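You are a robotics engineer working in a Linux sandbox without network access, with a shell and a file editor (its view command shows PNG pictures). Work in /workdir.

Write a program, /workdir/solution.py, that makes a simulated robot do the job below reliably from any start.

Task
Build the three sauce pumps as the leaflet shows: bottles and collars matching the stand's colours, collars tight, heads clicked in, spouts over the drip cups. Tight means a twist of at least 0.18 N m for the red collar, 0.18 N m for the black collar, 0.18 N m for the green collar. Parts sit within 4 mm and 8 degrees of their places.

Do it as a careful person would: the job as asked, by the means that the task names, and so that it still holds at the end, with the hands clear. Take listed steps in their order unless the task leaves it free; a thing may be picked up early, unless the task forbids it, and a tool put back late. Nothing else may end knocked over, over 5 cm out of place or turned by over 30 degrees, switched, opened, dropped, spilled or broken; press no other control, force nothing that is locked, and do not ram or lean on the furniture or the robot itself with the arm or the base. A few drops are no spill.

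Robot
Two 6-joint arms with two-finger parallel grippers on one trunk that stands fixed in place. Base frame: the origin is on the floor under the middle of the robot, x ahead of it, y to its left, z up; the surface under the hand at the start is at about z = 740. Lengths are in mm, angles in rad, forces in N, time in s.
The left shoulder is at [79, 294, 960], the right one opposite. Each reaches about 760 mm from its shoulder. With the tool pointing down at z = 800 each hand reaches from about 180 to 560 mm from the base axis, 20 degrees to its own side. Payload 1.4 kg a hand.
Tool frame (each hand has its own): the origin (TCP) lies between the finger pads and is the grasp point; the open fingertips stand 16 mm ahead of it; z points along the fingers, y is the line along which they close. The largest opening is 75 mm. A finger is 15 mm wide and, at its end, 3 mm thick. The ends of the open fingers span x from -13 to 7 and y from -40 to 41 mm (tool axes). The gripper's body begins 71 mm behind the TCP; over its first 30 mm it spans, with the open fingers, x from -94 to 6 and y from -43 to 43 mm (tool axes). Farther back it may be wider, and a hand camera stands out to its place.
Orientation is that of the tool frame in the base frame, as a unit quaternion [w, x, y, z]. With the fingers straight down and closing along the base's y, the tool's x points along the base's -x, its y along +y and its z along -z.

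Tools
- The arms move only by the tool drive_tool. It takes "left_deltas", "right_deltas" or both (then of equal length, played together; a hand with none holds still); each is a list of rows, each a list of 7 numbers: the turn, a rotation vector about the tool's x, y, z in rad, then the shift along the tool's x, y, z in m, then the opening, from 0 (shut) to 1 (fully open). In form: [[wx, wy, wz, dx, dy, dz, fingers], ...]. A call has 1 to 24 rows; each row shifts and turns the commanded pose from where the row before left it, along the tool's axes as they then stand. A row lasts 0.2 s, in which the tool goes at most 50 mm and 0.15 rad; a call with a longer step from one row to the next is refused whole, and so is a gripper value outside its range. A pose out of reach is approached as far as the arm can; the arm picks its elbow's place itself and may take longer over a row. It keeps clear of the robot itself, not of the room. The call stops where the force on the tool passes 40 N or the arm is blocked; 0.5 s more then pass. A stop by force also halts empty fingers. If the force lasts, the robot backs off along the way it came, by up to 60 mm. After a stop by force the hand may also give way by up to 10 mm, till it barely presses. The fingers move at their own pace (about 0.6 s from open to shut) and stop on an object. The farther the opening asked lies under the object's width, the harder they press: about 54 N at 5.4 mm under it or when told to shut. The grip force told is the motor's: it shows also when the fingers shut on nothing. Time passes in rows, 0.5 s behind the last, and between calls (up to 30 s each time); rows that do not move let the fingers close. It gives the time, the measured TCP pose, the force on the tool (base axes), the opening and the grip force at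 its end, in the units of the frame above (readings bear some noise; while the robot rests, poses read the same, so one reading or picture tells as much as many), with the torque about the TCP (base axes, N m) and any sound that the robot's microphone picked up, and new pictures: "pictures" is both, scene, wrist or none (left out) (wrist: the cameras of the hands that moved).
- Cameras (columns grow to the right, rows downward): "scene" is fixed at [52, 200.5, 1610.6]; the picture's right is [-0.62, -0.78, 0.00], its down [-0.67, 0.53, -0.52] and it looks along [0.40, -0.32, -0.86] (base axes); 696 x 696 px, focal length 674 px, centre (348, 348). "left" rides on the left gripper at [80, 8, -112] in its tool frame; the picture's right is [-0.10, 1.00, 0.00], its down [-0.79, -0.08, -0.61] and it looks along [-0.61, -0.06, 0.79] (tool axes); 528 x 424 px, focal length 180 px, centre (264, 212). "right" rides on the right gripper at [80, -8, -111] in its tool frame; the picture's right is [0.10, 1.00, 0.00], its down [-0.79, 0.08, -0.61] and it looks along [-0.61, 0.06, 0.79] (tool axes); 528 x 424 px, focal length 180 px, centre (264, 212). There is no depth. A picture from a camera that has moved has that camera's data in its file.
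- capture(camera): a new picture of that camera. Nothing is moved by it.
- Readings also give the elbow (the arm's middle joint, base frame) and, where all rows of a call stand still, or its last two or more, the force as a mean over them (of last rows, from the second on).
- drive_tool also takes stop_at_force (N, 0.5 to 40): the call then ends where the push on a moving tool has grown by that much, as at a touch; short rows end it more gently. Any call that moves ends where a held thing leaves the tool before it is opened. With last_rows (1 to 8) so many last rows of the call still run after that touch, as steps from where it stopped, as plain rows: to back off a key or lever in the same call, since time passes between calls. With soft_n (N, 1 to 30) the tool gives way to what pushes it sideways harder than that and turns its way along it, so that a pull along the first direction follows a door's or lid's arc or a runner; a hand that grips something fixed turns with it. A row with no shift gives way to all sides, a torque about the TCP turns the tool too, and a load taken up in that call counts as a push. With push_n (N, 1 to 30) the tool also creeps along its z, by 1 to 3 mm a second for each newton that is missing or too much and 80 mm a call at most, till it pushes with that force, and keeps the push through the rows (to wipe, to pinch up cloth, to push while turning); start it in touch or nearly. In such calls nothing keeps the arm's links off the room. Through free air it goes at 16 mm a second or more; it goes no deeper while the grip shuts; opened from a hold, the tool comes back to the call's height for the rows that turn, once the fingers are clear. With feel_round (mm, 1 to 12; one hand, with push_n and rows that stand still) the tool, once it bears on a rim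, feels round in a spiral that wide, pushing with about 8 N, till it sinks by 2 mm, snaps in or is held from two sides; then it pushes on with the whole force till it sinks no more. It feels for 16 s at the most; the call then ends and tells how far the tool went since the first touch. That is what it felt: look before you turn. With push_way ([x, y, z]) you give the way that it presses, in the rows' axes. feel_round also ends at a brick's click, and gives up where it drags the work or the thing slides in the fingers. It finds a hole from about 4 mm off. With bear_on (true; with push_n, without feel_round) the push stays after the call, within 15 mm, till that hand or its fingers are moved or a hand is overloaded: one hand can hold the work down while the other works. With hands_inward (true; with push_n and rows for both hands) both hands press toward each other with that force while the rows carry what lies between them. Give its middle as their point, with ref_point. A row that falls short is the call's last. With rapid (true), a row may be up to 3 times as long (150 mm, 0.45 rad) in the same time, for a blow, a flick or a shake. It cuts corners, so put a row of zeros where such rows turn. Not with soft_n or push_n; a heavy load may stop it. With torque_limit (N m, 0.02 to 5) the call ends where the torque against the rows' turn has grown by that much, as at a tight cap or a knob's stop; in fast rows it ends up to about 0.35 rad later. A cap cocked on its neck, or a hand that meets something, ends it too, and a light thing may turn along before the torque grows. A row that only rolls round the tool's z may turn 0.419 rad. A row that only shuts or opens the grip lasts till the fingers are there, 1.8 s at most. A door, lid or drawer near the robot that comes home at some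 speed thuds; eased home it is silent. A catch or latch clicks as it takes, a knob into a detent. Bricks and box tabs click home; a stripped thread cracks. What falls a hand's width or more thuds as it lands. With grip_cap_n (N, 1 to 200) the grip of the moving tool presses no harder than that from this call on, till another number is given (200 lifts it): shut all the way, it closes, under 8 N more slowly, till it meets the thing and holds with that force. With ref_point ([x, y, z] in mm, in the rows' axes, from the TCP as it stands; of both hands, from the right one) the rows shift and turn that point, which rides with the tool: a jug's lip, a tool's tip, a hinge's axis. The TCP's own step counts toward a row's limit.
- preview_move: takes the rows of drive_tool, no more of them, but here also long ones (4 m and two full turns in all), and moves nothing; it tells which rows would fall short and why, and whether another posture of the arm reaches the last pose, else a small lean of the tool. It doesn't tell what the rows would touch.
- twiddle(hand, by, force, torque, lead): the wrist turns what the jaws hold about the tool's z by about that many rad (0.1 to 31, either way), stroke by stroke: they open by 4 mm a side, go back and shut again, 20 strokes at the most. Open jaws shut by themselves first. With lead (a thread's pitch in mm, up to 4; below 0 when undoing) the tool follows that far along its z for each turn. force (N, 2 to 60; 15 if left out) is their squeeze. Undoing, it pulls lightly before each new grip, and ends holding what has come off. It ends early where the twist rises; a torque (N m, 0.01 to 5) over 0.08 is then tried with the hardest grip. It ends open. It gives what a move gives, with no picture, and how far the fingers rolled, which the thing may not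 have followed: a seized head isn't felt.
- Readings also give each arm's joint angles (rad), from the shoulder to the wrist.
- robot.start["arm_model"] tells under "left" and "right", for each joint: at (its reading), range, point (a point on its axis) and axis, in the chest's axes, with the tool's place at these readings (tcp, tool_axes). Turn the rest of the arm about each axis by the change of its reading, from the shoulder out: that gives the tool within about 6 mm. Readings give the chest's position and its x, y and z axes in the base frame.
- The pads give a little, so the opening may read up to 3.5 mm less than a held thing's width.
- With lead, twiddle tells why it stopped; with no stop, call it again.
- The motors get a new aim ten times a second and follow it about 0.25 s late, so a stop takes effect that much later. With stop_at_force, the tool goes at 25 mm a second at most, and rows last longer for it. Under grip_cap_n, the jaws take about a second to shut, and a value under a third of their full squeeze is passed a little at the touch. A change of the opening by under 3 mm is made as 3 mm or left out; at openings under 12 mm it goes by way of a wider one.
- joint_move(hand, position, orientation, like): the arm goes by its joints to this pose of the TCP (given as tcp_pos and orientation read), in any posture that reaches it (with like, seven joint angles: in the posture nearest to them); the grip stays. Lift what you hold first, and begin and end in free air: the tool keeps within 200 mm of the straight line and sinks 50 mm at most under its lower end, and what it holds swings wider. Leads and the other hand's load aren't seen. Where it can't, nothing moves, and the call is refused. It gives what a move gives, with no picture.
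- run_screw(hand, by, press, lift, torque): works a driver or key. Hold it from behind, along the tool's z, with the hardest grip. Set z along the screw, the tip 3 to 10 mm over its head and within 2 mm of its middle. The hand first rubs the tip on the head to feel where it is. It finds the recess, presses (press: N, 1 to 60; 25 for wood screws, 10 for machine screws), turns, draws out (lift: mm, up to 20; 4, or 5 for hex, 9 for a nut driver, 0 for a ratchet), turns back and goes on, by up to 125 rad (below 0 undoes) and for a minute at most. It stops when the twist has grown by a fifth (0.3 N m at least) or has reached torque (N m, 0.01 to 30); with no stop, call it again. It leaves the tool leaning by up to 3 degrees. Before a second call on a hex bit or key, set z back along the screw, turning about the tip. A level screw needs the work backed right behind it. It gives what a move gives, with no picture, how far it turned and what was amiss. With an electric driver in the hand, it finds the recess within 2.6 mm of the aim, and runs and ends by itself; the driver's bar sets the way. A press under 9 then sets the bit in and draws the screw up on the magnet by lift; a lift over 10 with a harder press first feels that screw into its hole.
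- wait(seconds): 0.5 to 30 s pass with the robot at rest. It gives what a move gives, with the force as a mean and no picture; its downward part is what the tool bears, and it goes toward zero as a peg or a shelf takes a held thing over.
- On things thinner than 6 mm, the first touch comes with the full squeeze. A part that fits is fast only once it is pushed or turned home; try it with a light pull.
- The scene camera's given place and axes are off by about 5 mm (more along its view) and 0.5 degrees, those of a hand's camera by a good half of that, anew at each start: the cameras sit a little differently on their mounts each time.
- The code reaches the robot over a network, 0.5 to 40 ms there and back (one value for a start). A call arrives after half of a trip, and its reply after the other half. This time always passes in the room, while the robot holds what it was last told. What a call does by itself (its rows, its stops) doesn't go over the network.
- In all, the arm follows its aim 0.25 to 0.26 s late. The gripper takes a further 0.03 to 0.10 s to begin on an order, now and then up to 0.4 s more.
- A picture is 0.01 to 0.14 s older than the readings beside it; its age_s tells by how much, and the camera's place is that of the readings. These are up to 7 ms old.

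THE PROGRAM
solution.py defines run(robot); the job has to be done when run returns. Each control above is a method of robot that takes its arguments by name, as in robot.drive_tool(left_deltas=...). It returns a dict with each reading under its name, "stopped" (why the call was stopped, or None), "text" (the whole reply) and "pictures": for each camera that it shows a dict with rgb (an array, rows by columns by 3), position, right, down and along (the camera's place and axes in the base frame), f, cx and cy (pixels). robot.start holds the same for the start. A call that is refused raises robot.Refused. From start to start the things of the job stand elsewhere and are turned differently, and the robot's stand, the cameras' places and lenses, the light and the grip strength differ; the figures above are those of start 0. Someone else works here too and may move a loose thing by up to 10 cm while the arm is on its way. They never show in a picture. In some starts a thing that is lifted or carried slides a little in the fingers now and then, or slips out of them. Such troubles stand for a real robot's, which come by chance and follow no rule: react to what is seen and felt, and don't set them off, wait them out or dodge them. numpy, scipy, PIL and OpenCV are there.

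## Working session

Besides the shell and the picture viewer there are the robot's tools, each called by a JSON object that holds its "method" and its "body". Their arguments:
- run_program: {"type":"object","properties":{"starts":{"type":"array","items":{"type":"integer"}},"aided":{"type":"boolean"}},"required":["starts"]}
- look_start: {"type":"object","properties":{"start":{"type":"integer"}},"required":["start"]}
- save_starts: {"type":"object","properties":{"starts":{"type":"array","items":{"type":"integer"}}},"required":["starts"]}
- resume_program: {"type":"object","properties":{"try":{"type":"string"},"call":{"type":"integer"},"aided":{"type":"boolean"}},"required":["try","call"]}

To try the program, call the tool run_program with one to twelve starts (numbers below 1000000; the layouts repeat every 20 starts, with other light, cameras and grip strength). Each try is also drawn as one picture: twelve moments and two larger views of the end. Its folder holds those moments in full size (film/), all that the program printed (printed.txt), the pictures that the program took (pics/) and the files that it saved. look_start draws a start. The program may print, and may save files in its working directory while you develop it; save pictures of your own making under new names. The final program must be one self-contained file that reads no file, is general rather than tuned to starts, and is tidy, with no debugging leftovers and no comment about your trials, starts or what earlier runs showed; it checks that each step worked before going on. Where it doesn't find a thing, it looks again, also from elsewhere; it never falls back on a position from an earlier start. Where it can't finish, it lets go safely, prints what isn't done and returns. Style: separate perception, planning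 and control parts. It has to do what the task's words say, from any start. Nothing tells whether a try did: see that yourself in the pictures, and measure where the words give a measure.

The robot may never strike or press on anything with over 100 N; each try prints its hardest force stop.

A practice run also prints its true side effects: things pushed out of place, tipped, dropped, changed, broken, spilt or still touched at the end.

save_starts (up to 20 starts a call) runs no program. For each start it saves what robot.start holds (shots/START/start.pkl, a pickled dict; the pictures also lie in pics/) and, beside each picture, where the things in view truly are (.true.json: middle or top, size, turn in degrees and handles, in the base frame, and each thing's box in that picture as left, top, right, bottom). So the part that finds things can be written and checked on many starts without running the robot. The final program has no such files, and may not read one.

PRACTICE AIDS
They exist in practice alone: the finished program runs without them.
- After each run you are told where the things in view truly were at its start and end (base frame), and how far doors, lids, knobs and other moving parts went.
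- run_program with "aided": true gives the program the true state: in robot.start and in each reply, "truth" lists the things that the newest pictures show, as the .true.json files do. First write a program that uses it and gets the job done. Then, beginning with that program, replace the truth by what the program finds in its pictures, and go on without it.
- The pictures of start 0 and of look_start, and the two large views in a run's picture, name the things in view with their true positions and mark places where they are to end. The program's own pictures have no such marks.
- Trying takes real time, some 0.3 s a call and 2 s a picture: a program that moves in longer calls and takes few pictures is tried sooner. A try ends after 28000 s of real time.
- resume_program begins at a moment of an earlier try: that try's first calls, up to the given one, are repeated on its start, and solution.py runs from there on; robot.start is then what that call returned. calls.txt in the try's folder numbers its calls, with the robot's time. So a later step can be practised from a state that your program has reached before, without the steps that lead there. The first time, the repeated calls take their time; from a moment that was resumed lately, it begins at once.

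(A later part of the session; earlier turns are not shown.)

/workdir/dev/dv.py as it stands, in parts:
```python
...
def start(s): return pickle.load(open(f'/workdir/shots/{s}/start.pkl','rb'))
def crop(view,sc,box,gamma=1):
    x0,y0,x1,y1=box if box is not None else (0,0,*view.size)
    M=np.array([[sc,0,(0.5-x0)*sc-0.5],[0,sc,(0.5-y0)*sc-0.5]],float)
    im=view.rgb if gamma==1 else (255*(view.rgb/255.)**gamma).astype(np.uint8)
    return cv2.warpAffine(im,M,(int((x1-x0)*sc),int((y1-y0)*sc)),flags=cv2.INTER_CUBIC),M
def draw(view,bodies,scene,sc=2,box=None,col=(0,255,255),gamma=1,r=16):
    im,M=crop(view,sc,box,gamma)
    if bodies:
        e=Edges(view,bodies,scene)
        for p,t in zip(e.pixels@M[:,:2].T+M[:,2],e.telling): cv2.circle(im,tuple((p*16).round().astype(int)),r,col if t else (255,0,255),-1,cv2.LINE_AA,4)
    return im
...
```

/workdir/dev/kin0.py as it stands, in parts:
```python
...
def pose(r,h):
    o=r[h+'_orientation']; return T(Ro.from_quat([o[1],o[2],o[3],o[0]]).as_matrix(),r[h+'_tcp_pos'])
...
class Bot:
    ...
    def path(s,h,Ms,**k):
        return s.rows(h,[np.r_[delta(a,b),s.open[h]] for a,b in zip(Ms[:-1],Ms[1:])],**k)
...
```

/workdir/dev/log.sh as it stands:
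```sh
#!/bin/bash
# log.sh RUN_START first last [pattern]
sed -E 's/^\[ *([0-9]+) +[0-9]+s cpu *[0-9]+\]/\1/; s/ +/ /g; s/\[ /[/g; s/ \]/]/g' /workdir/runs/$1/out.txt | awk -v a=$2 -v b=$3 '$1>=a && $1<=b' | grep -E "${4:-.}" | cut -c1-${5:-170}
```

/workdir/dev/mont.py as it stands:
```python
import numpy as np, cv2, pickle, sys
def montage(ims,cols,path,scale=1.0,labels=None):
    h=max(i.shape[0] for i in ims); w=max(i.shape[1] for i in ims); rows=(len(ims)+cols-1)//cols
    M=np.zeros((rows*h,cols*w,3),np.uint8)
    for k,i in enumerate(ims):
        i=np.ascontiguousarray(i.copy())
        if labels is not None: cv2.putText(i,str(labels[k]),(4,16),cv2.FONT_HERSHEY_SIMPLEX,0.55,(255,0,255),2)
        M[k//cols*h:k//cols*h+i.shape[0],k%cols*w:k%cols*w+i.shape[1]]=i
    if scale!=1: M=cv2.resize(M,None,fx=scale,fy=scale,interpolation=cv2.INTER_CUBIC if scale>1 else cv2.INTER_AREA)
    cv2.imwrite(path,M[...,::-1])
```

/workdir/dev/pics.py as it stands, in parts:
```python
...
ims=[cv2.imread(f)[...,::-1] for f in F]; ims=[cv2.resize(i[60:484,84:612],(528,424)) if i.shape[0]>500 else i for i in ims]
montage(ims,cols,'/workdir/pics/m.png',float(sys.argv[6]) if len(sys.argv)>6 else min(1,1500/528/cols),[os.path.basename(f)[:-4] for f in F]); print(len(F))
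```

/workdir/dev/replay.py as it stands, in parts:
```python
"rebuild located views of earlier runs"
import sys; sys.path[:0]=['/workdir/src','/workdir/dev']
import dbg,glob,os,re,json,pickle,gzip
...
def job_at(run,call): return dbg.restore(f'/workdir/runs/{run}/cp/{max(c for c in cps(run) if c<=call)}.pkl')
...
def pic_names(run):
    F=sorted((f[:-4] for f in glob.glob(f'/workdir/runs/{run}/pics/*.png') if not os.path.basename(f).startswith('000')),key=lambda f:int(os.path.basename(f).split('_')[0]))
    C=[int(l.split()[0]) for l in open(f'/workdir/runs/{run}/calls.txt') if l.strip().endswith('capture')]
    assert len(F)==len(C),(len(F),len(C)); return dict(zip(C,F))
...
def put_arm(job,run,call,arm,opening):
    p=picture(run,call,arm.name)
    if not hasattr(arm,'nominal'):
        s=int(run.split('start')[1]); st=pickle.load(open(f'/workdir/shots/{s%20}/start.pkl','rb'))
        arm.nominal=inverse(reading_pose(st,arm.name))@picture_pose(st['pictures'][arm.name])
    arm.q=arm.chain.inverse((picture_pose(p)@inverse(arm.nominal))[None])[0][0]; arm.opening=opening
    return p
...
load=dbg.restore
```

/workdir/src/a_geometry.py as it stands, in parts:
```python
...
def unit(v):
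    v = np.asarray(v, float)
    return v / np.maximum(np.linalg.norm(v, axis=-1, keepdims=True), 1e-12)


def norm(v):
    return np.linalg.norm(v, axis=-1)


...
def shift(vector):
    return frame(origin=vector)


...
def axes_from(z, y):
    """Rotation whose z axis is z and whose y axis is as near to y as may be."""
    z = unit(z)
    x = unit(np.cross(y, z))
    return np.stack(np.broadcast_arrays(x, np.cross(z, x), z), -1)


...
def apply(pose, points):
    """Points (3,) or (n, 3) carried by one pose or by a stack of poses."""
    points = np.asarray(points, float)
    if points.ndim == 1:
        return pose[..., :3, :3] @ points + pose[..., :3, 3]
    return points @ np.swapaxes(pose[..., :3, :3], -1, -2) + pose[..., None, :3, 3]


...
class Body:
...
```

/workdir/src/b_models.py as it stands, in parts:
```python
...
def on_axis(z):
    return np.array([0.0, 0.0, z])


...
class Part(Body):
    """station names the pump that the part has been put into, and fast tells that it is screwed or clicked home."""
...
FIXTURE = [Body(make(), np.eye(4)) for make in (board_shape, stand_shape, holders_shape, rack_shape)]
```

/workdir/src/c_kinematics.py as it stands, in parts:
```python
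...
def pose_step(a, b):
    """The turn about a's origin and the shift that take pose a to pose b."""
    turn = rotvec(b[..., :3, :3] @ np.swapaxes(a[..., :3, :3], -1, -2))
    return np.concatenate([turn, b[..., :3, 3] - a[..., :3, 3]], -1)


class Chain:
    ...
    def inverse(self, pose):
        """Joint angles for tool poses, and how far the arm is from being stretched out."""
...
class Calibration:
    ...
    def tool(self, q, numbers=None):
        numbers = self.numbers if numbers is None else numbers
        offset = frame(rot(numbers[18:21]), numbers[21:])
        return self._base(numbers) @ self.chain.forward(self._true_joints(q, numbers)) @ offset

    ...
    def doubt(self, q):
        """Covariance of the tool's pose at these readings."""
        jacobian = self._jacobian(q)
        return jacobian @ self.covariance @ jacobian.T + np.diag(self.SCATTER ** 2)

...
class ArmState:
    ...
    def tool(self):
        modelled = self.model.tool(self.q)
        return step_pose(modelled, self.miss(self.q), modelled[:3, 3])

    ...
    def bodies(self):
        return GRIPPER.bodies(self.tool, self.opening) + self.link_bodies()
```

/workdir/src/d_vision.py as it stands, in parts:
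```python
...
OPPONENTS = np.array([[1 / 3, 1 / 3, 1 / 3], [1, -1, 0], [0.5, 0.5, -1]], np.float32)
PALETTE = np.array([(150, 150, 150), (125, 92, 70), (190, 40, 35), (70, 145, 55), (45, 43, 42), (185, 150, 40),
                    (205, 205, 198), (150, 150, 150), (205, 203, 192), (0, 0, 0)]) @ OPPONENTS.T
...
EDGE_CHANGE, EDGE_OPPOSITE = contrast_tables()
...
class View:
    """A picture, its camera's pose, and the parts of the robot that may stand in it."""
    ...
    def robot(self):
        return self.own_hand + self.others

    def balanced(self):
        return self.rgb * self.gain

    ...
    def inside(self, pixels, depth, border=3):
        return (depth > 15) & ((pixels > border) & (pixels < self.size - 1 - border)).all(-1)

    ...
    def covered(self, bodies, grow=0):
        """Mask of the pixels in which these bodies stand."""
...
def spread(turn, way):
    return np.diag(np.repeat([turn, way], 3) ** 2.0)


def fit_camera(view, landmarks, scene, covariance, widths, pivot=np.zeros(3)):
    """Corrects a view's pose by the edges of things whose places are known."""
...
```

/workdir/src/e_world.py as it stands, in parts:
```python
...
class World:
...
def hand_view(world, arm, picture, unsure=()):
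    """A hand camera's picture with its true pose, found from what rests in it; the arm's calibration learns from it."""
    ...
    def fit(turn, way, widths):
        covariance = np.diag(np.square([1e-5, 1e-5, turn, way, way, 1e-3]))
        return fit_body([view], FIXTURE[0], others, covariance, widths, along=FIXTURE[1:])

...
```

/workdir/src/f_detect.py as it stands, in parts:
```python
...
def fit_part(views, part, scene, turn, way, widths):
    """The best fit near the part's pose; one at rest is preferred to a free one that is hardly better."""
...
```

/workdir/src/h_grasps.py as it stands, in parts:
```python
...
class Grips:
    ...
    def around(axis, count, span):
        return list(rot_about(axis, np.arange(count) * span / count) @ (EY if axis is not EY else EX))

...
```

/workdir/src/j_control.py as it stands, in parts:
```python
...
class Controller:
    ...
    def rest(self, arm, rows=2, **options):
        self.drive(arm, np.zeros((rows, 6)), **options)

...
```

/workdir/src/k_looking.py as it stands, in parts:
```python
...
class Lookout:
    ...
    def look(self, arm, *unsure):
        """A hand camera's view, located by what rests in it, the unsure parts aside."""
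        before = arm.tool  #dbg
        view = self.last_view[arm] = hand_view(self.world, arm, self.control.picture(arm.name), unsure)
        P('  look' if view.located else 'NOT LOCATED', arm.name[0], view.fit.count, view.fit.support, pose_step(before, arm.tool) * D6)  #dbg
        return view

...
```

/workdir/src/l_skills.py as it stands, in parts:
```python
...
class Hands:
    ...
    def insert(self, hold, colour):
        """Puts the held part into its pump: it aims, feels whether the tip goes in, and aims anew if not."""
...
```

```bash
cd /workdir; cat > /tmp/a.py <<'E'
import sys; sys.path.insert(0,'/workdir/dev')
from replay import *
run='042_start0'; job=job_at(run,692); w=job.world; arm=w.arms[1]
v=job.lookout.last_view[arm]; print(v.located,v.fit.support,arm.seen_miss*dbg.D6, np.sqrt(arm.model.doubt(arm.q).diagonal())*dbg.D6)
ims=[draw(v,FIXTURE,w.bodies(),sc=1.5)]
for c in (691,697):
    job=job_at(run,692); w=job.world; arm=w.arms[1]
    p=put_arm(job,run,c,arm,52 if c==691 else 25.7); before=arm.tool
    v=hand_view(w,arm,p); print(c,v.located,v.fit.support,pose_step(before,v.fit.pose@inverse(arm.mount))*dbg.D6)
    if c==697: ims.append(draw(v,FIXTURE,w.bodies(),sc=1.5))
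    f=fit_camera(v,FIXTURE,w.bodies(),spread(0.05,15),(14,9,6,3,1.5,1,.7),inverse(arm.mount)[:3,3]); print(f.support,pose_step(before,f.pose@inverse(arm.mount))*dbg.D6)
montage(ims,2,'/workdir/pics/m.png')
E
python /tmp/a.py; dev/log.sh 042_start0 600 715 'look|LOC|BOARD' 170 | tail -14; sed -n '105,162p' src/c_kinematics.py
```

```text
False 0.16000629829153915 [ 0.08 -0.79  0.26 -1.81  0.38  0.13] [0.18 0.17 0.17 0.83 0.82 0.81]
691 False 0.1759904394426305 [-0.35  1.25 -0.99 -5.14 -0.6   0.6 ]
0.7115355745135521 [ -0.98   3.32  -0.12  -9.91  -1.7  -17.28]
697 False 0.19577652904281326 [-0.12 -0.59  0.76  8.5   2.14  0.84]
0.7863530481750906 [ 1.6  -0.87  0.23 10.46 12.4   8.53]
609 look r 119 0.78 [-0.03 0.01 -0.04 0.01 -0.07 0.07]
611 look r 256 0.67 [0.07 0.05 -0.03 0.11 0.12 -0.55]
614 look r 370 0.69 [0.14 0.17 0.16 1. 1.1 0.12]
616 look r 366 0.67 [-0.03 0.04 -0.08 0.77 -0.92 -0.36]
629 look r 361 0.68 [-0.33 0.52 -0.06 0.27 -0.97 -0.27]
632 look r 525 0.6 [-0.39 -0.12 0.09 -2.43 0.21 -0.77]
691 NOT LOCATED r 508 0.16 [0. 0. 0. 0. 0. 0.]
697 NOT LOCATED r 383 0.22 [0. 0. 0. 0. 0. 0.]
700 look r 498 0.57 [0.09 0.16 0.24 0.4 1.17 -0.29]
702 look r 369 0.7 [-0.17 -0.25 0. -0.33 1.61 0.3]
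705 look r 406 0.68 [0.13 -0.24 0.07 -0.22 -0.01 -0.42]
707 look r 342 0.63 [-0.17 -0.03 0.06 0.62 1.44 -1.06]
709 look r 360 0.48 [0.15 0.13 0.13 0.97 -0.59 -0.41]
715 look r 464 0.65 [-0.13 -0.1 0.06 -0.22 0.49 0.26]
    def _true_joints(self, q, numbers):
        return q + numbers[6:12] + numbers[12:18] * self.chain.loads(q)

    def tool(self, q, numbers=None):
        numbers = self.numbers if numbers is None else numbers
        offset = frame(rot(numbers[18:21]), numbers[21:])
        return self._base(numbers) @ self.chain.forward(self._true_joints(q, numbers)) @ offset

    def links(self, q):
        """Shoulder, elbow, the wrist's first joint, its middle and the end of its motor."""
        points, link = self.chain.joints_at(self._true_joints(q, self.numbers))
        points = np.concatenate([points, points[..., 3:, :] - 70 * link[..., None, :, 0]], -2)
        base = self._base(self.numbers)
        return points @ base[:3, :3].T + base[:3, 3]

    def solve(self, pose):
        """The readings for tool poses, and the room that they leave to the arm's limits (below 0: out of reach)."""
        offset = frame(rot(self.numbers[18:21]), self.numbers[21:])
        true, stretch = self.chain.inverse(inverse(self._base(self.numbers)) @ pose @ inverse(offset))
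        q = 2 * true - self._true_joints(true, self.numbers)
        q = q + true - self._true_joints(q, self.numbers)
        room = np.min([np.minimum(a - JOINT_LOW, JOINT_HIGH - a).min(-1) for a in (q, true)], 0)
        bend = np.minimum(q[..., 2], true[..., 2]) - ELBOW_SET
        body = self.chain.body_room(self.chain.forward(q))
        return q, np.min([room, 0.7 * (bend - LEAST_BEND), stretch / 15, body / 100], 0)

    def _jacobian(self, q):
        now = self.tool(q)
        steps = np.diag(self.SPREAD * 1e-3)
        return np.stack([pose_step(now, self.tool(q, self.numbers + s)) / s.sum() for s in steps], -1)

    def doubt(self, q):
        """Covariance of the tool's pose at these readings."""
        jacobian = self._jacobian(q)
        return jacobian @ self.covariance @ jacobian.T + np.diag(self.SCATTER ** 2)

    def move_frame(self, motion):
        self.base_guess, self.poses = motion @ self.base_guess, [motion @ pose for pose in self.poses]

    def learn(self, q, pose, information):
        """Takes in a tool pose that was seen at readings q."""
        self.readings.append(q)
        self.poses.append(pose)
        self.weights.append(np.linalg.inv(np.linalg.inv(information) + np.diag(self.SCATTER ** 2)))
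        q, poses, weights = np.array(self.readings), np.array(self.poses), np.array(self.weights)
        for _ in range(3 if len(q) < 6 else 1):
            miss, jacobian = pose_step(self.tool(q), poses), self._jacobian(q)
            trust = 1 / (1 + np.einsum("ni,nij,nj->n", miss, weights, miss) / 40) if len(q) > 5 else np.ones(len(q))
            weighted = np.swapaxes(jacobian, 1, 2) @ weights * trust[:, None, None]
            self.covariance = np.linalg.inv((weighted @ jacobian).sum(0) + np.diag(self.SPREAD ** -2))
            self.numbers = self.numbers + self.covariance @ (np.einsum("nki,ni->k", weighted, miss)
                                                             - self.numbers / self.SPREAD ** 2)


LINK_RADII = (50.0, 55.0, 42.0, 42.0)
LINK_SHAPES = [link_shape(*size) for size in zip((UPPER_ARM, FOREARM, WRIST_LINK, 70), LINK_RADII)]
```

View /workdir/pics/m.png

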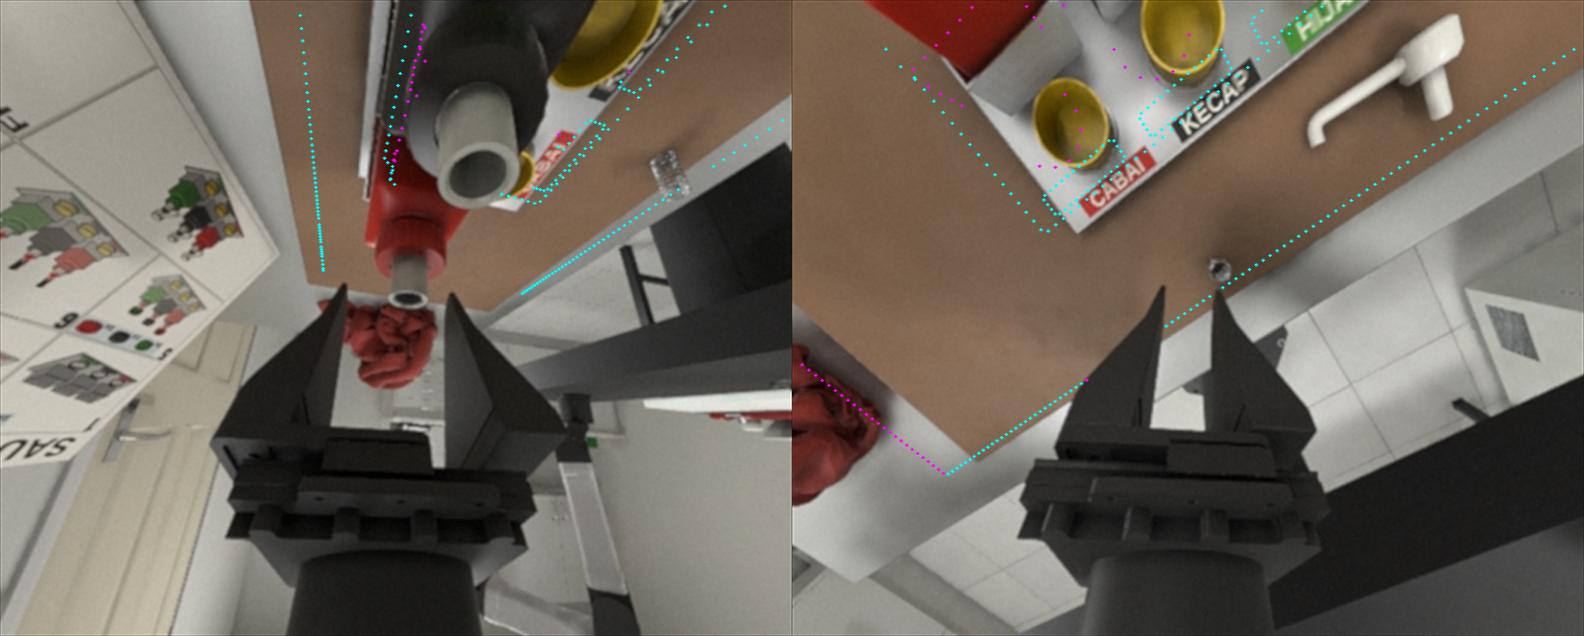

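```bash
cd /workdir; awk '$1>=683 && $1<=700' runs/042_start0/replies.txt | cut -c1-330; cat > /tmp/a.py <<'E'
import sys; sys.path.insert(0,'/workdir/dev')
from replay import *
for run,cs in (('042_start0',(632,677,691,697,700)),('042_start10',(363,367)),('042_start15',(737,741))):
  for c in cs:
    job=job_at(run,c); w=job.world; arm=w.arms[1]
    p=put_arm(job,run,c,arm,30); before=arm.tool
    v=View(p,arm.tool@arm.mount,GRIPPER.bodies(inverse(arm.mount),arm.opening)[:3])
    f=fit_camera(v,FIXTURE,w.bodies(),spread(0.05,15),(14,9,6,3,1.5,1,.7),inverse(arm.mount)[:3,3]); print(run,c,p['age_s'],arm.q,np.degrees(arm.q),round(f.support,2),f.count,pose_step(before,f.pose@inverse(arm.mount))*dbg.D6)
E
python /tmp/a.py
```

```text
683 drive_tool {} | right joints allow a turn about the tool's z of: [1.745, -2.443] stops so far: 1, the hardest at 40 N
684 drive_tool {} | right joints allow a turn about the tool's z of: [1.047, -2.967] stops so far: 1, the hardest at 40 N
685 drive_tool {} | right joints allow a turn about the tool's z of: [0.698, -3.491] stops so far: 1, the hardest at 40 N
686 drive_tool {} | right joints allow a turn about the tool's z of: [0.873, -3.316] stops so far: 1, the hardest at 40 N
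687 drive_tool {} | right joints allow a turn about the tool's z of: [0.873, -3.316] stops so far: 1, the hardest at 40 N
688 drive_tool {} | right joints allow a turn about the tool's z of: [0.873, -3.316] stops so far: 1, the hardest at 40 N
689 drive_tool {} | right joints allow a turn about the tool's z of: [0.524, -0.524] stops so far: 1, the hardest at 40 N
690 drive_tool {} | right joints allow a turn about the tool's z of: [0.175, -0.524] stops so far: 1, the hardest at 40 N
693 drive_tool {} | right joints allow a turn about the tool's z of: [0.175, -0.524] stops so far: 1, the hardest at 40 N
694 drive_tool {} | right joints allow a turn about the tool's z of: [3.84, -0.524] stops so far: 1, the hardest at 40 N
695 drive_tool {} | right joints allow a turn about the tool's z of: [3.84, -0.349] stops so far: 1, the hardest at 40 N
699 drive_tool {} | right joints allow a turn about the tool's z of: [1.745, -2.443] stops so far: 1, the hardest at 40 N
042_start0 632 0.043 [ 0.28  0.89  0.76  1.26  1.07 -1.32] [ 15.98  51.22  43.62  72.32  61.23 -75.59] 0.75 188 [-0.19  0.17 -0.04 -1.61 -0.3  -1.3 ]
042_start0 677 0.033 [ 0.31  0.91  0.96  1.04  1.07 -1.27] [ 17.51  51.94  54.77  59.74  61.5  -73.05] 0.74 143 [-0.25  0.11  0.   -0.29  1.5   0.  ]
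042_start0 691 0.034 [ 0.28  0.98  0.61  1.3   1.05 -1.39] [ 15.9   56.35  34.88  74.39  60.33 -79.74] 0.71 173 [ -0.94   2.7    0.09 -11.54  -1.26 -17.1 ]
042_start0 697 0.023 [ 0.9   0.36  2.13  0.55  1.93 -1.54] [ 51.68  20.43 122.3   31.62 110.37 -88.42] 0.78 216 [ 1.59 -0.85  0.22 10.48 12.42  8.55]
042_start0 700 0.051 [ 0.61 -0.06  2.19  0.66  1.92  0.26] [ 35.06  -3.25 125.34  37.55 109.85  14.95] 0.56 500 [ 0.07  0.3   0.36  0.63  1.29 -0.01]
042_start10 363 0.032 [-0.91  1.2   0.86  0.7   1.03  0.68] [-52.42  68.48  49.32  40.39  58.89  39.22] 0.08 102 [ 1.78  0.9   5.71 -0.3  28.04 -6.  ]
042_start10 367 0.041 [ 0.93  0.69  1.68  0.73  1.52 -0.78] [ 53.2   39.68  96.47  42.07  87.07 -44.87] 0.59 65 [ 2.45 -0.83  5.97 12.09 -0.47 -6.16]
042_start15 737 0.047 [ 0.06  1.32  0.78  0.91  2.26 -1.73] [  3.45  75.78  44.56  52.33 129.32 -98.94] 0.04 161 [  1.47   2.23   1.05 -11.82  11.18 -10.53]
042_start15 741 0.025 [ 0.06  1.31  0.84  0.83  2.28 -1.73] [  3.62  75.23  48.41  47.43 130.38 -98.93] 0.05 133 [  2.04  -1.49  -0.48 -10.28   0.63  -5.8 ]
```

```bash
cd /workdir; cat dev/mk.py | head -50; cat > solution.py <<'E'
import numpy as np
def run(robot):
    def show(tag,r):
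        print(tag,r['time'],r['right_tcp_pos'],r['right_joint angles'],r['right_wrist_force'],r['right_opening'])
    show('start',robot.start)
    f=robot.start['right_opening']/75
    for k in range(4):
        r=robot.capture(camera='right'); print(r['pictures']['right']['position'],r['pictures']['right'].get('age_s'))
    for k in range(3):
        show('wait',robot.wait(seconds=0.7))
        r=robot.capture(camera='right'); print(r['pictures']['right']['position'])
E
```

```text
"""mk.py dev            -> solution.py = one file with debug lines (snapshot of src)
mk.py resume RUN CALL -> the same, starting from a checkpoint
mk.py final          -> the self-contained program"""
import sys,glob,re
mode=sys.argv[1]; out=[]
for k,f in enumerate(sorted(glob.glob('/workdir/src/*.py'))):
    t=open(f).read()
    if k: t=re.sub(r'^from \w+ import \*\n','',t,count=1)
    if mode=='final': t=''.join(l for l in t.splitlines(True) if not l.rstrip().endswith('#dbg'))
    out.append(t.strip('\n')+'\n')
if mode=='final': text='\n\n'.join(out)
else:
    import os,shutil,time
    d=f"/workdir/snap/{time.strftime('%d%H%M%S')}"; os.makedirs(d); [shutil.copy(f,d) for f in glob.glob('/workdir/src/*.py')]
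    text=f"import sys,os; os.environ['OMP_NUM_THREADS']='1'; sys.path[:0]=['{d}','/workdir/dev']\nimport m_job,dbg,traceback,cv2\ncv2.setNumThreads(1)\n"
    body="m_job.run(R)" if mode=='dev' else f"dbg.restore('/workdir/runs/{sys.argv[2]}/cp/{sys.argv[3]}.pkl',R).{sys.argv[4] if len(sys.argv)>4 else 'complete()'}"
    text+=f"def run(robot):\n    R=dbg.Counting(robot)\n    try: {body}\n    except Exception: dbg.P(traceback.format_exc()); raise\n    dbg.P('END')\n"
open(sys.argv[2] if mode=='final' and len(sys.argv)>2 else '/workdir/solution.py','w').write(text)
```

{"method": "resume_program", "body": {"try": "042_start0", "call": 690, "aided": true}}

```text
start 0: the program ran to its end; ended at 936 s after 10 calls; force stops 1, the hardest at 40 N; side effects: none; picture: runs/043_start0/film.png
truly, at the start (base frame, mm): red bottle middle [504.0, 114.0, 802.0], turned 72.0 degrees; pump tube middle [582.0, -368.0, 765.0], turned 13.0 degrees; spring middle [673.0, -444.0, 758.0], turned 175.0 degrees; drip cup middle [320.0, -197.0, 756.0], turned 167.0 degrees; black bottle middle [608.0, 36.0, 802.0], turned 72.0 degrees; pump tube middle [410.0, -356.0, 762.0], turned -51.0 degrees; spring middle [672.0, -324.0, 747.0], turned -90.0 degrees; drip cup middle [469.0, 10.0, 760.0], turned 178.0 degrees; green bottle middle [610.0, 115.0, 802.0], turned -90.0 degrees; pump tube middle [615.0, -500.0, 816.0], turned -90.0 degrees; spring middle [471.0, -542.0, 768.0], turned -133.0 degrees; drip cup middle [365.0, 26.0, 760.0], turned -90.0 degrees; red collar middle [359.0, 131.0, 758.0], turned -92.0 degrees; pump head middle [377.0, -428.0, 760.0], turned -178.0 degrees; black collar middle [301.0, -17.0, 748.0], turned 26.0 degrees; pump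 head middle [383.0, -271.0, 760.0], turned 85.0 degrees
truly, at the end (base frame, mm): red bottle middle [545.0, -110.0, 810.0], turned -1.0 degrees; pump tube middle [545.0, -270.0, 828.0], turned 98.0 degrees; drip cup middle [480.0, -270.0, 768.0], turned -31.0 degrees; black bottle middle [546.0, -189.0, 810.0], turned -1.0 degrees; pump tube middle [545.0, -110.0, 828.0], turned 23.0 degrees; spring middle [359.0, -135.0, 768.0], turned 74.0 degrees; drip cup middle [479.0, -110.0, 768.0], turned 162.0 degrees; green bottle middle [545.0, -270.0, 810.0], turned 178.0 degrees; pump tube middle [545.0, -190.0, 828.0], turned -79.0 degrees; drip cup middle [479.0, -190.0, 768.0], turned 105.0 degrees; red collar middle [545.0, -110.0, 858.0], turned -106.0 degrees; black collar middle [546.0, -189.0, 858.0], turned 79.0 degrees; pump head middle [383.0, -271.0, 760.0], turned 85.0 degrees; green collar middle [545.0, -270.0, 858.0], turned 38.0 degrees; pump stand middle [510.0, -190.0, 772.0], turned -90.0 degrees; brown work board middle [490.0, -190.0, 795.0], turned -90.0 degrees
start 932.1 [565.7, -108.4, 927.0] [0.279, 0.995, 0.0, 0.586, 1.309, 1.056, -1.391] [-13.7, -1.8, -4.5] 53.0
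[ 580.4 -234.6  980.5] 0.024
[ 580.4 -234.6  980.2] 0.03
[ 580.4 -234.6  980. ] 0.05
[ 580.4 -234.6  980. ] 0.05
wait 933.4 [565.6, -108.7, 925.6] [0.279, 0.998, 0.0, 0.585, 1.311, 1.056, -1.391] [-10.4, -1.4, -4.5] 53.0
[ 580.5 -234.8  979.2]
wait 934.6 [565.6, -108.7, 925.7] [0.279, 0.998, 0.0, 0.585, 1.311, 1.056, -1.391] [-9.3, -1.0, -4.1] 53.0
[ 580.6 -234.8  979.3]
wait 935.8 [565.7, -108.7, 925.7] [0.279, 0.998, 0.0, 0.583, 1.311, 1.056, -1.391] [-9.6, -1.0, -3.8] 53.0
[ 580.6 -234.8  979.3]
```

```bash
cd /workdir; ls runs/043_start0/pics | tail -16 | tr '\n' ' '; cat > /tmp/a.py <<'E'
import sys; sys.path.insert(0,'/workdir/dev')
from replay import *
import replay
F=sorted(glob.glob('/workdir/runs/043_start0/pics/*right.png'),key=lambda f:int(os.path.basename(f)[:-10]))[-7:]
job=job_at('042_start0',690); w=job.world; arm=w.arms[1]
names=pic_names('042_start0')
for f in F:
    names[-1]=f[:-4]
    p=put_arm(job,'042_start0',-1,arm,53); before=arm.tool
    v=View(p,arm.tool@arm.mount,GRIPPER.bodies(inverse(arm.mount),arm.opening)[:3])
    f=fit_camera(v,FIXTURE,w.bodies(),spread(0.05,15),(14,9,6,3,1.5,1,.7),inverse(arm.mount)[:3,3]); print(p['age_s'],np.round(arm.q,3).tolist(),round(f.support,2),f.count,pose_step(before,f.pose@inverse(arm.mount))*dbg.D6)
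for c in (691,697): print(json.load(open(names[c]+'.json')))
ims=[]
for run,cs in (('042_start10',(363,367)),('042_start15',(737,741))):
  for c in cs:
    job=job_at(run,c); w=job.world; arm=w.arms[1]
    p=put_arm(job,run,c,arm,30)
    v=View(p,arm.tool@arm.mount,GRIPPER.bodies(inverse(arm.mount),arm.opening)[:3]); ims.append(draw(v,FIXTURE,w.bodies(),sc=1.2))
montage(ims,2,'/workdir/pics/m.png')
E
python /tmp/a.py; dev/log.sh 042_start10 355 369 'look|LOC|SETB|PLAN' 170;  dev/log.sh 042_start15 728 745 'look|LOC|SETB|PLAN|BOARD|towed' 170
```

```text
740_right.json 740_right.png 741_right.json 741_right.png 742_right.json 742_right.png 743_right.json 743_right.png 745_right.json 745_right.png 747_right.json 747_right.png 749_right.json 749_right.png 0.024 [0.278, 0.985, 0.606, 1.299, 1.053, -1.391] 0.72 172 [ -0.93   2.74   0.1  -11.79  -1.35 -17.21]
0.03 [0.278, 0.986, 0.605, 1.3, 1.053, -1.391] 0.73 178 [ -0.9    2.49   0.13 -11.63  -1.19 -16.22]
0.05 [0.278, 0.986, 0.605, 1.3, 1.053, -1.391] 0.73 178 [ -0.88   2.5    0.1  -11.53  -1.28 -16.07]
0.05 [0.278, 0.986, 0.605, 1.3, 1.053, -1.391] 0.7 177 [ -0.88   2.47   0.15 -11.63  -1.25 -15.96]
0.042 [0.277, 0.989, 0.603, 1.301, 1.054, -1.392] 0.74 177 [-0.13 -0.34  0.11 -4.5   0.84 -3.04]
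0.023 [0.277, 0.99, 0.601, 1.302, 1.053, -1.391] 0.73 177 [-0.12 -0.33  0.1  -4.5   0.75 -3.1 ]
0.048 [0.277, 0.989, 0.602, 1.301, 1.053, -1.392] 0.74 175 [-0.12 -0.36  0.09 -4.57  0.69 -3.09]
{'position': [580.2, -234.7, 980.4], 'right': [-0.9573, -0.2012, -0.2076], 'down': [-0.2649, 0.3224, 0.9088], 'along': [-0.1159, 0.925, -0.3619], 'f': 180.2, 'cx': 264.0, 'cy': 212.0, 'age_s': 0.034}
{'position': [365.5, -131.7, 967.0], 'right': [-0.5651, -0.8219, -0.0719], 'down': [-0.7999, 0.5245, 0.2915], 'along': [-0.2019, 0.2223, -0.9538], 'f': 180.2, 'cx': 264.0, 'cy': 212.0, 'age_s': 0.023}
357 look r 97 0.44 [0.05 -0.07 -0.09 0.56 -0.84 0.57]
361 look r 93 0.42 [-0.02 -0.05 -0.02 -0.23 -0.03 -0.82]
363 NOT LOCATED r 124 0.01 [0. 0. 0. 0. 0. 0.]
363 PLAN leave tube [82. -397.26 40.55] 5.5 r(-124,231,20 w8 tilt4) r(-112,150,24 w21 tilt23) r(51,-84,134 w21 tilt60)
367 NOT LOCATED r 131 0.27 [0. 0. 0. 0. 0. 0.]
729 look r 215 0.58 [0.09 -0.16 -0.23 2.94 -1.09 -0.21]
729 towed [-0. -0. 4.99 29.97 11.08 0.]
729 PLAN take spring [224.83 -241.76 8.01] 4.64 r(224,-238,28 w14 tilt40) r(54,-77,160 w14 tilt40)
734 look r 164 0.45 [-0.01 -0.3 0.06 -0.88 0.12 0.19]
737 NOT LOCATED r 183 0.3 [0. 0. 0. 0. 0. 0.]
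741 NOT LOCATED r 160 0.29 [0. 0. 0. 0. 0. 0.]
743 look r 250 0.33 [0.04 0.22 -0.01 0.45 -1.08 0.07]
743 PLAN leave spring [226.9 -242.42 49.51] 1.65 r(56,-84,158 w14 tilt40)
```

View /workdir/pics/m.png

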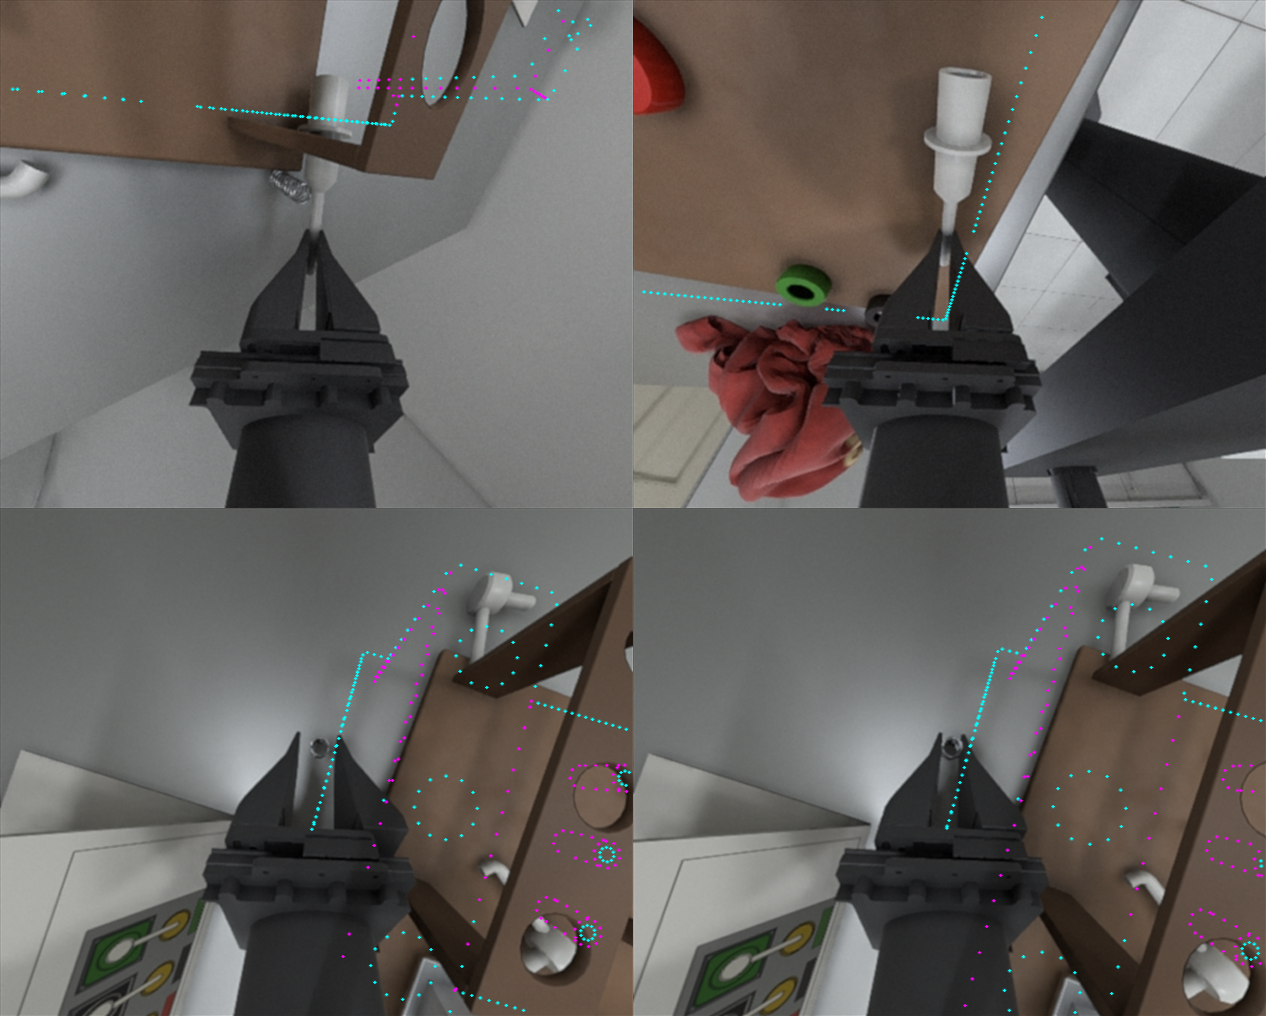

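```bash
cd /workdir
cat > /tmp/b.py <<'E'
import sys; sys.path.insert(0,'/workdir/dev')
from replay import *
S=load('/workdir/cache/springs0.pkl')+load('/workdir/cache/springs1.pkl')
print(Counter((s['type'],s['label']) for s in S))
rng=np.random.default_rng(1); ims=[]
pick=[s for t,n in (('rest',10),('held',10),('seat',10)) for s in rng.permutation([s for s in S if s['type']==t and norm(s['view'].eye-s['pose'][:3,3])<230])[:n]]
for s in pick:
    v=s['view']; b=Body(SPRING.shape,s['pose']); c=apply(s['pose'],on_axis(30 if s['type']=='seat' else 18))
    box=around(v,c,32); im,M=crop(v,2.5,box,.8)
    g=np.log(v.balanced().mean(-1)+12).astype(np.float32); k=cv2.getStructuringElement(cv2.MORPH_ELLIPSE,(5,5))
    r=cv2.morphologyEx(g,cv2.MORPH_CLOSE,k)-cv2.morphologyEx(g,cv2.MORPH_OPEN,k)
    r2=cv2.morphologyEx(cv2.morphologyEx(g,cv2.MORPH_CLOSE,k),cv2.MORPH_OPEN,k)-cv2.morphologyEx(cv2.morphologyEx(g,cv2.MORPH_OPEN,k),cv2.MORPH_CLOSE,k)
    f=lambda r:cv2.cvtColor(cv2.warpAffine((r*500).clip(0,255).astype(np.uint8),M,im.shape[1::-1],flags=cv2.INTER_CUBIC),cv2.COLOR_GRAY2RGB)
    ims.append(np.vstack([im,f(r2)])[:318,:159])
montage(ims,10,'/workdir/pics/m.png')
E
python /tmp/b.py
```

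```text
Counter({('held', True): 121, ('seat', True): 101, ('rest', True): 84, ('seat', False): 70})
```

View /workdir/pics/m.png

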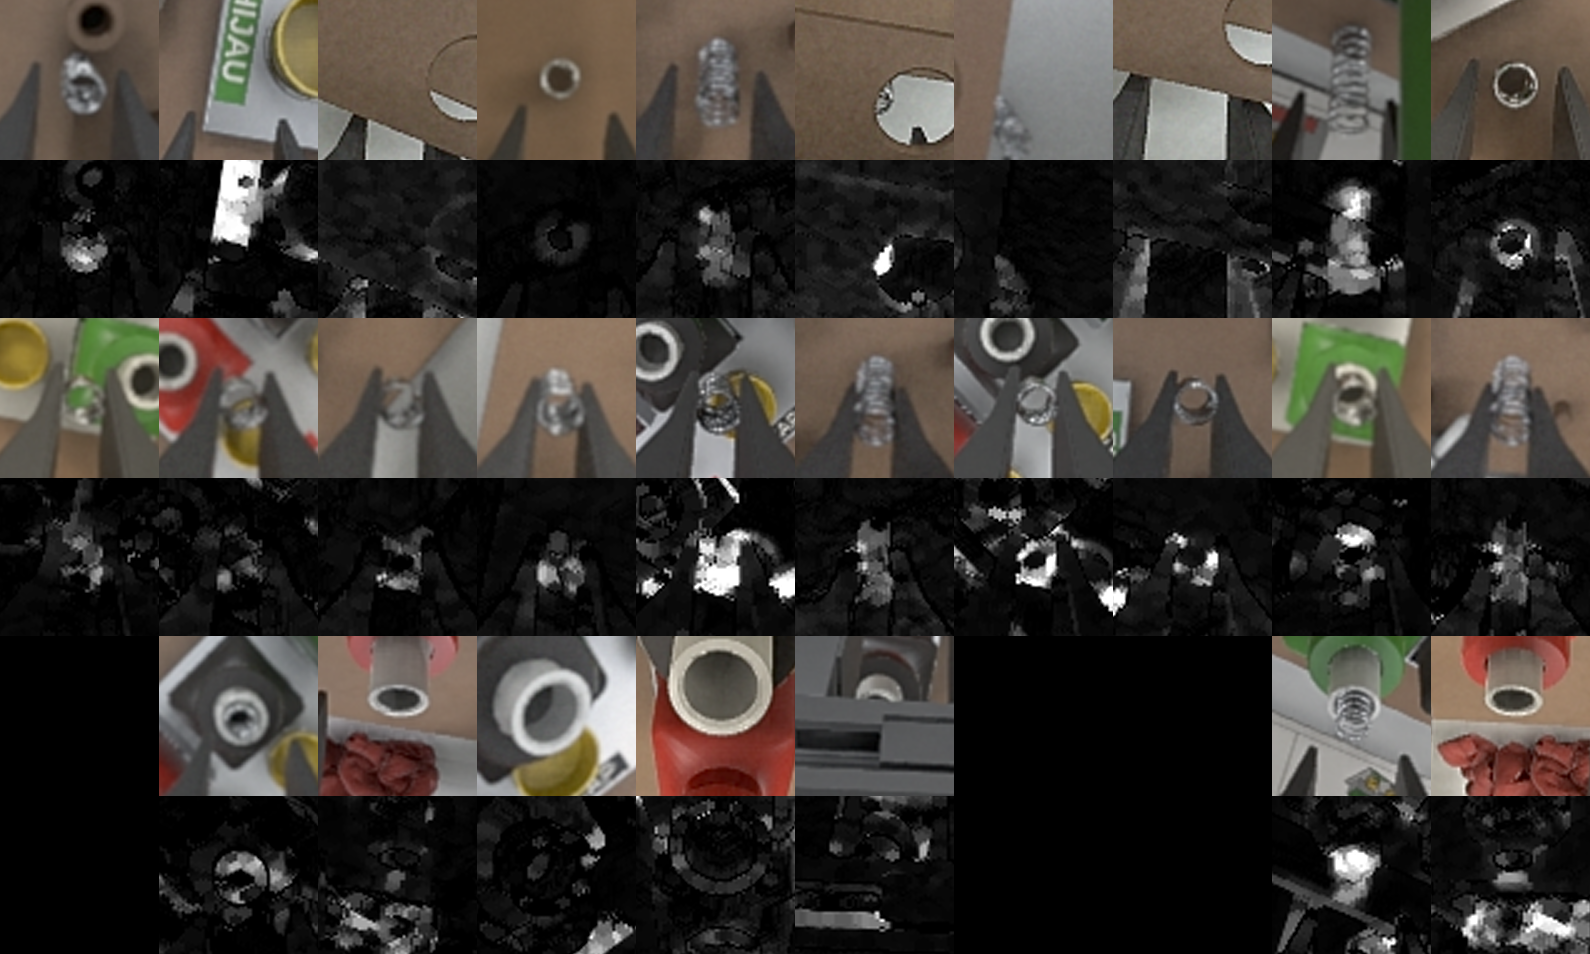

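```bash
cd /workdir; cp -r src old/src_ctx9; dev/e <<'E'
sub('d_vision','''    """For each pair of materials: the change of colour to look for, and how much the opposite change counts."""
    count = len(PALETTE)
    change, opposite = np.zeros((count, count, 3)), np.zeros((count, count))''','''    """For each pair of materials: the change of colour and grain to look for, and how much the opposite change counts."""
    count = len(PALETTE)
    change, opposite = np.zeros((count, count, 4)), np.zeros((count, count))''')
sub('d_vision',"change[a, b] = unit(d * (brightness, 1, 1))","change[a, b, :3] = unit(d * (brightness, 1, 1))")
sub('d_vision','''            change[a, b, 0], opposite[a, b] = 0.4, 1
''','''            change[a, b, 0], opposite[a, b] = 0.4, 1
        change[a, b, 3] = 0.5 * (int(a == COIL) - int(b == COIL))
''')
sub('d_vision','''        """Brightness, red against green and yellow against blue at a table of places."""
        low = np.clip(pixels.min((0, 1)).astype(int) - 3, 0, self.size - 2)
        high = np.clip(pixels.max((0, 1)).astype(int) + 5, low + 2, self.size)
        patch = cv2.transform(self.rgb[low[1]:high[1], low[0]:high[0]].astype(np.float32), OPPONENTS * self.gain)
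''','''        """Brightness, red against green, yellow against blue and grain at a table of places."""
        low = np.clip(pixels.min((0, 1)).astype(int) - 3, 0, self.size - 2)
        high = np.clip(pixels.max((0, 1)).astype(int) + 5, low + 2, self.size)
        window = slice(low[1], high[1]), slice(low[0], high[0])
        patch = np.dstack([cv2.transform(self.rgb[window].astype(np.float32), OPPONENTS * self.gain), self.grain[window]])
''')
sub('d_vision','''        self.riders, self.others = list(riders), list(others)
''','''        self.riders, self.others = list(riders), list(others)
        self.grain = grain_of(self.rgb)
        self.near_hand = self.covered(self.own_hand, 2)
''')
sub('d_vision','''def picture_pose(picture):''','''def grain_of(rgb):
    """Per pixel: the depth of fine lines and specks, such as a coil shows. A plain edge has none."""
    grey, disc = cv2.cvtColor(rgb, cv2.COLOR_RGB2GRAY), cv2.getStructuringElement(cv2.MORPH_ELLIPSE, (5, 5))
    return cv2.morphologyEx(grey, cv2.MORPH_CLOSE, disc) - cv2.morphologyEx(grey, cv2.MORPH_OPEN, disc)


def picture_pose(picture):''')
sub('d_vision',"profile.reshape(3, len(self), len(steps), 3)","profile.reshape(3, len(self), len(steps), -1)")
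sub('d_vision','''        index = np.flatnonzero(exists & view.inside(pixels, depth))
''','''        index = np.flatnonzero(exists & view.inside(pixels, depth))
        index = index[~view.near_hand[tuple(np.round(pixels[index, ::-1]).astype(int).T)]]
''')
E
cat > /tmp/c.py <<'E'
import sys; sys.path.insert(0,'/workdir/dev')
from replay import *
import d_vision as dv_
S=load('/workdir/cache/springs0.pkl')+load('/workdir/cache/springs1.pkl')
for s in S:
    v=s['view']; v.grain=grain_of(v.rgb); v.hand0=v.covered(v.own_hand,2); v.near_hand=v.hand0
R=[s for s in S if s['type']=='rest' and s['view'].located and not (s['run']=='042_start17' and s['call']>780) and not (s['run']=='042_start8' and s['call']>950) and not(s['run']=='042_start18' and 790<s['call']<900)]
base=EDGE_CHANGE.copy(); opp=EDGE_OPPOSITE.copy()
def ev(tag):
    rng=np.random.default_rng(0); out=[]; neg=[]
    for s in R:
        v=s['view']; sc=FIXTURE+s['scene']; sight=axes_from(apply(s['pose'],on_axis(18))-v.eye,EZ+.01)
        f0=fit_part([v],Part(SPRING,s['pose']),sc,2*DEG,1.5,(3,1.5,1,.7))
        if f0.count<8: continue
        p=shift(np.r_[rng.normal(0,1.5,2),0])@s['pose']
        f=fit_part([v],Part(SPRING,p),sc,4*DEG,2.5,(3,1.5,1,.7))
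        d=(apply(f0.pose,on_axis(18))-apply(s['pose'],on_axis(18))); d2=apply(f.pose,on_axis(18))-apply(f0.pose,on_axis(18))
        out.append((f0.support,norm(d[:2]),norm(d2[:2]),d@v.pose[:3,1],f0.count))
        a=rng.uniform(0,6.3); fn=fit_part([v],Part(SPRING,shift(28*np.array([np.cos(a),np.sin(a),0]))@s['pose']),sc,4*DEG,2.5,(3,1.5,1,.7))
        if fn.count>8: neg.append(fn.support)
    o=np.array(out); print(tag,len(o),'support',np.percentile(o[:,0],[0,5,20,50]).round(2).tolist(),'neg',np.percentile(neg,[50,80,95,100]).round(2).tolist(),'off',np.percentile(o[:,1],[50,90]).round(2).tolist(),'repeat',np.percentile(o[:,2],[50,90]).round(2).tolist(),'bias',o[:,3].mean().round(2),'count',np.percentile(o[:,4],[5,50]))
for g in (0,.3,.5,1):
  for dim in (1,.4):
    EDGE_CHANGE[:]=base; EDGE_CHANGE[...,3]*=2*g; EDGE_OPPOSITE[:]=opp
    if dim<1:
        for m in (GREY,WHITE,PAPER,BLACK): EDGE_CHANGE[COIL,m,0]*=dim; EDGE_CHANGE[m,COIL,0]*=dim; EDGE_OPPOSITE[COIL,m]=EDGE_OPPOSITE[m,COIL]=0
    if g or dim==1: ev(f'g{g} dim{dim}')
E
python /tmp/c.py
```

```text
g0 dim1 69 support [0.22, 0.25, 0.36, 0.54] neg [0.04, 0.13, 0.3, 0.56] off [0.53, 1.04] repeat [0.11, 0.82] bias 0.1 count [20. 25.]
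g0.3 dim1 69 support [0.24, 0.36, 0.46, 0.64] neg [0.04, 0.15, 0.3, 0.5] off [0.63, 1.23] repeat [0.16, 0.72] bias 0.14 count [19.4 25. ]
g0.3 dim0.4 69 support [0.15, 0.28, 0.4, 0.6] neg [0.04, 0.11, 0.22, 0.5] off [0.62, 1.23] repeat [0.15, 0.68] bias 0.14 count [19.4 24. ]
g0.5 dim1 69 support [0.25, 0.41, 0.48, 0.66] neg [0.04, 0.15, 0.29, 0.52] off [0.68, 1.38] repeat [0.18, 0.93] bias 0.12 count [20. 24.]
g0.5 dim0.4 69 support [0.27, 0.36, 0.46, 0.66] neg [0.04, 0.12, 0.27, 0.51] off [0.65, 1.3] repeat [0.18, 0.72] bias 0.11 count [20. 24.]
g1 dim1 69 support [0.45, 0.5, 0.6, 0.72] neg [0.07, 0.21, 0.39, 0.58] off [0.64, 1.36] repeat [0.15, 0.75] bias 0.1 count [19.4 25. ]
g1 dim0.4 69 support [0.47, 0.51, 0.6, 0.75] neg [0.05, 0.15, 0.32, 0.53] off [0.67, 1.33] repeat [0.18, 0.85] bias 0.11 count [19. 25.]
```

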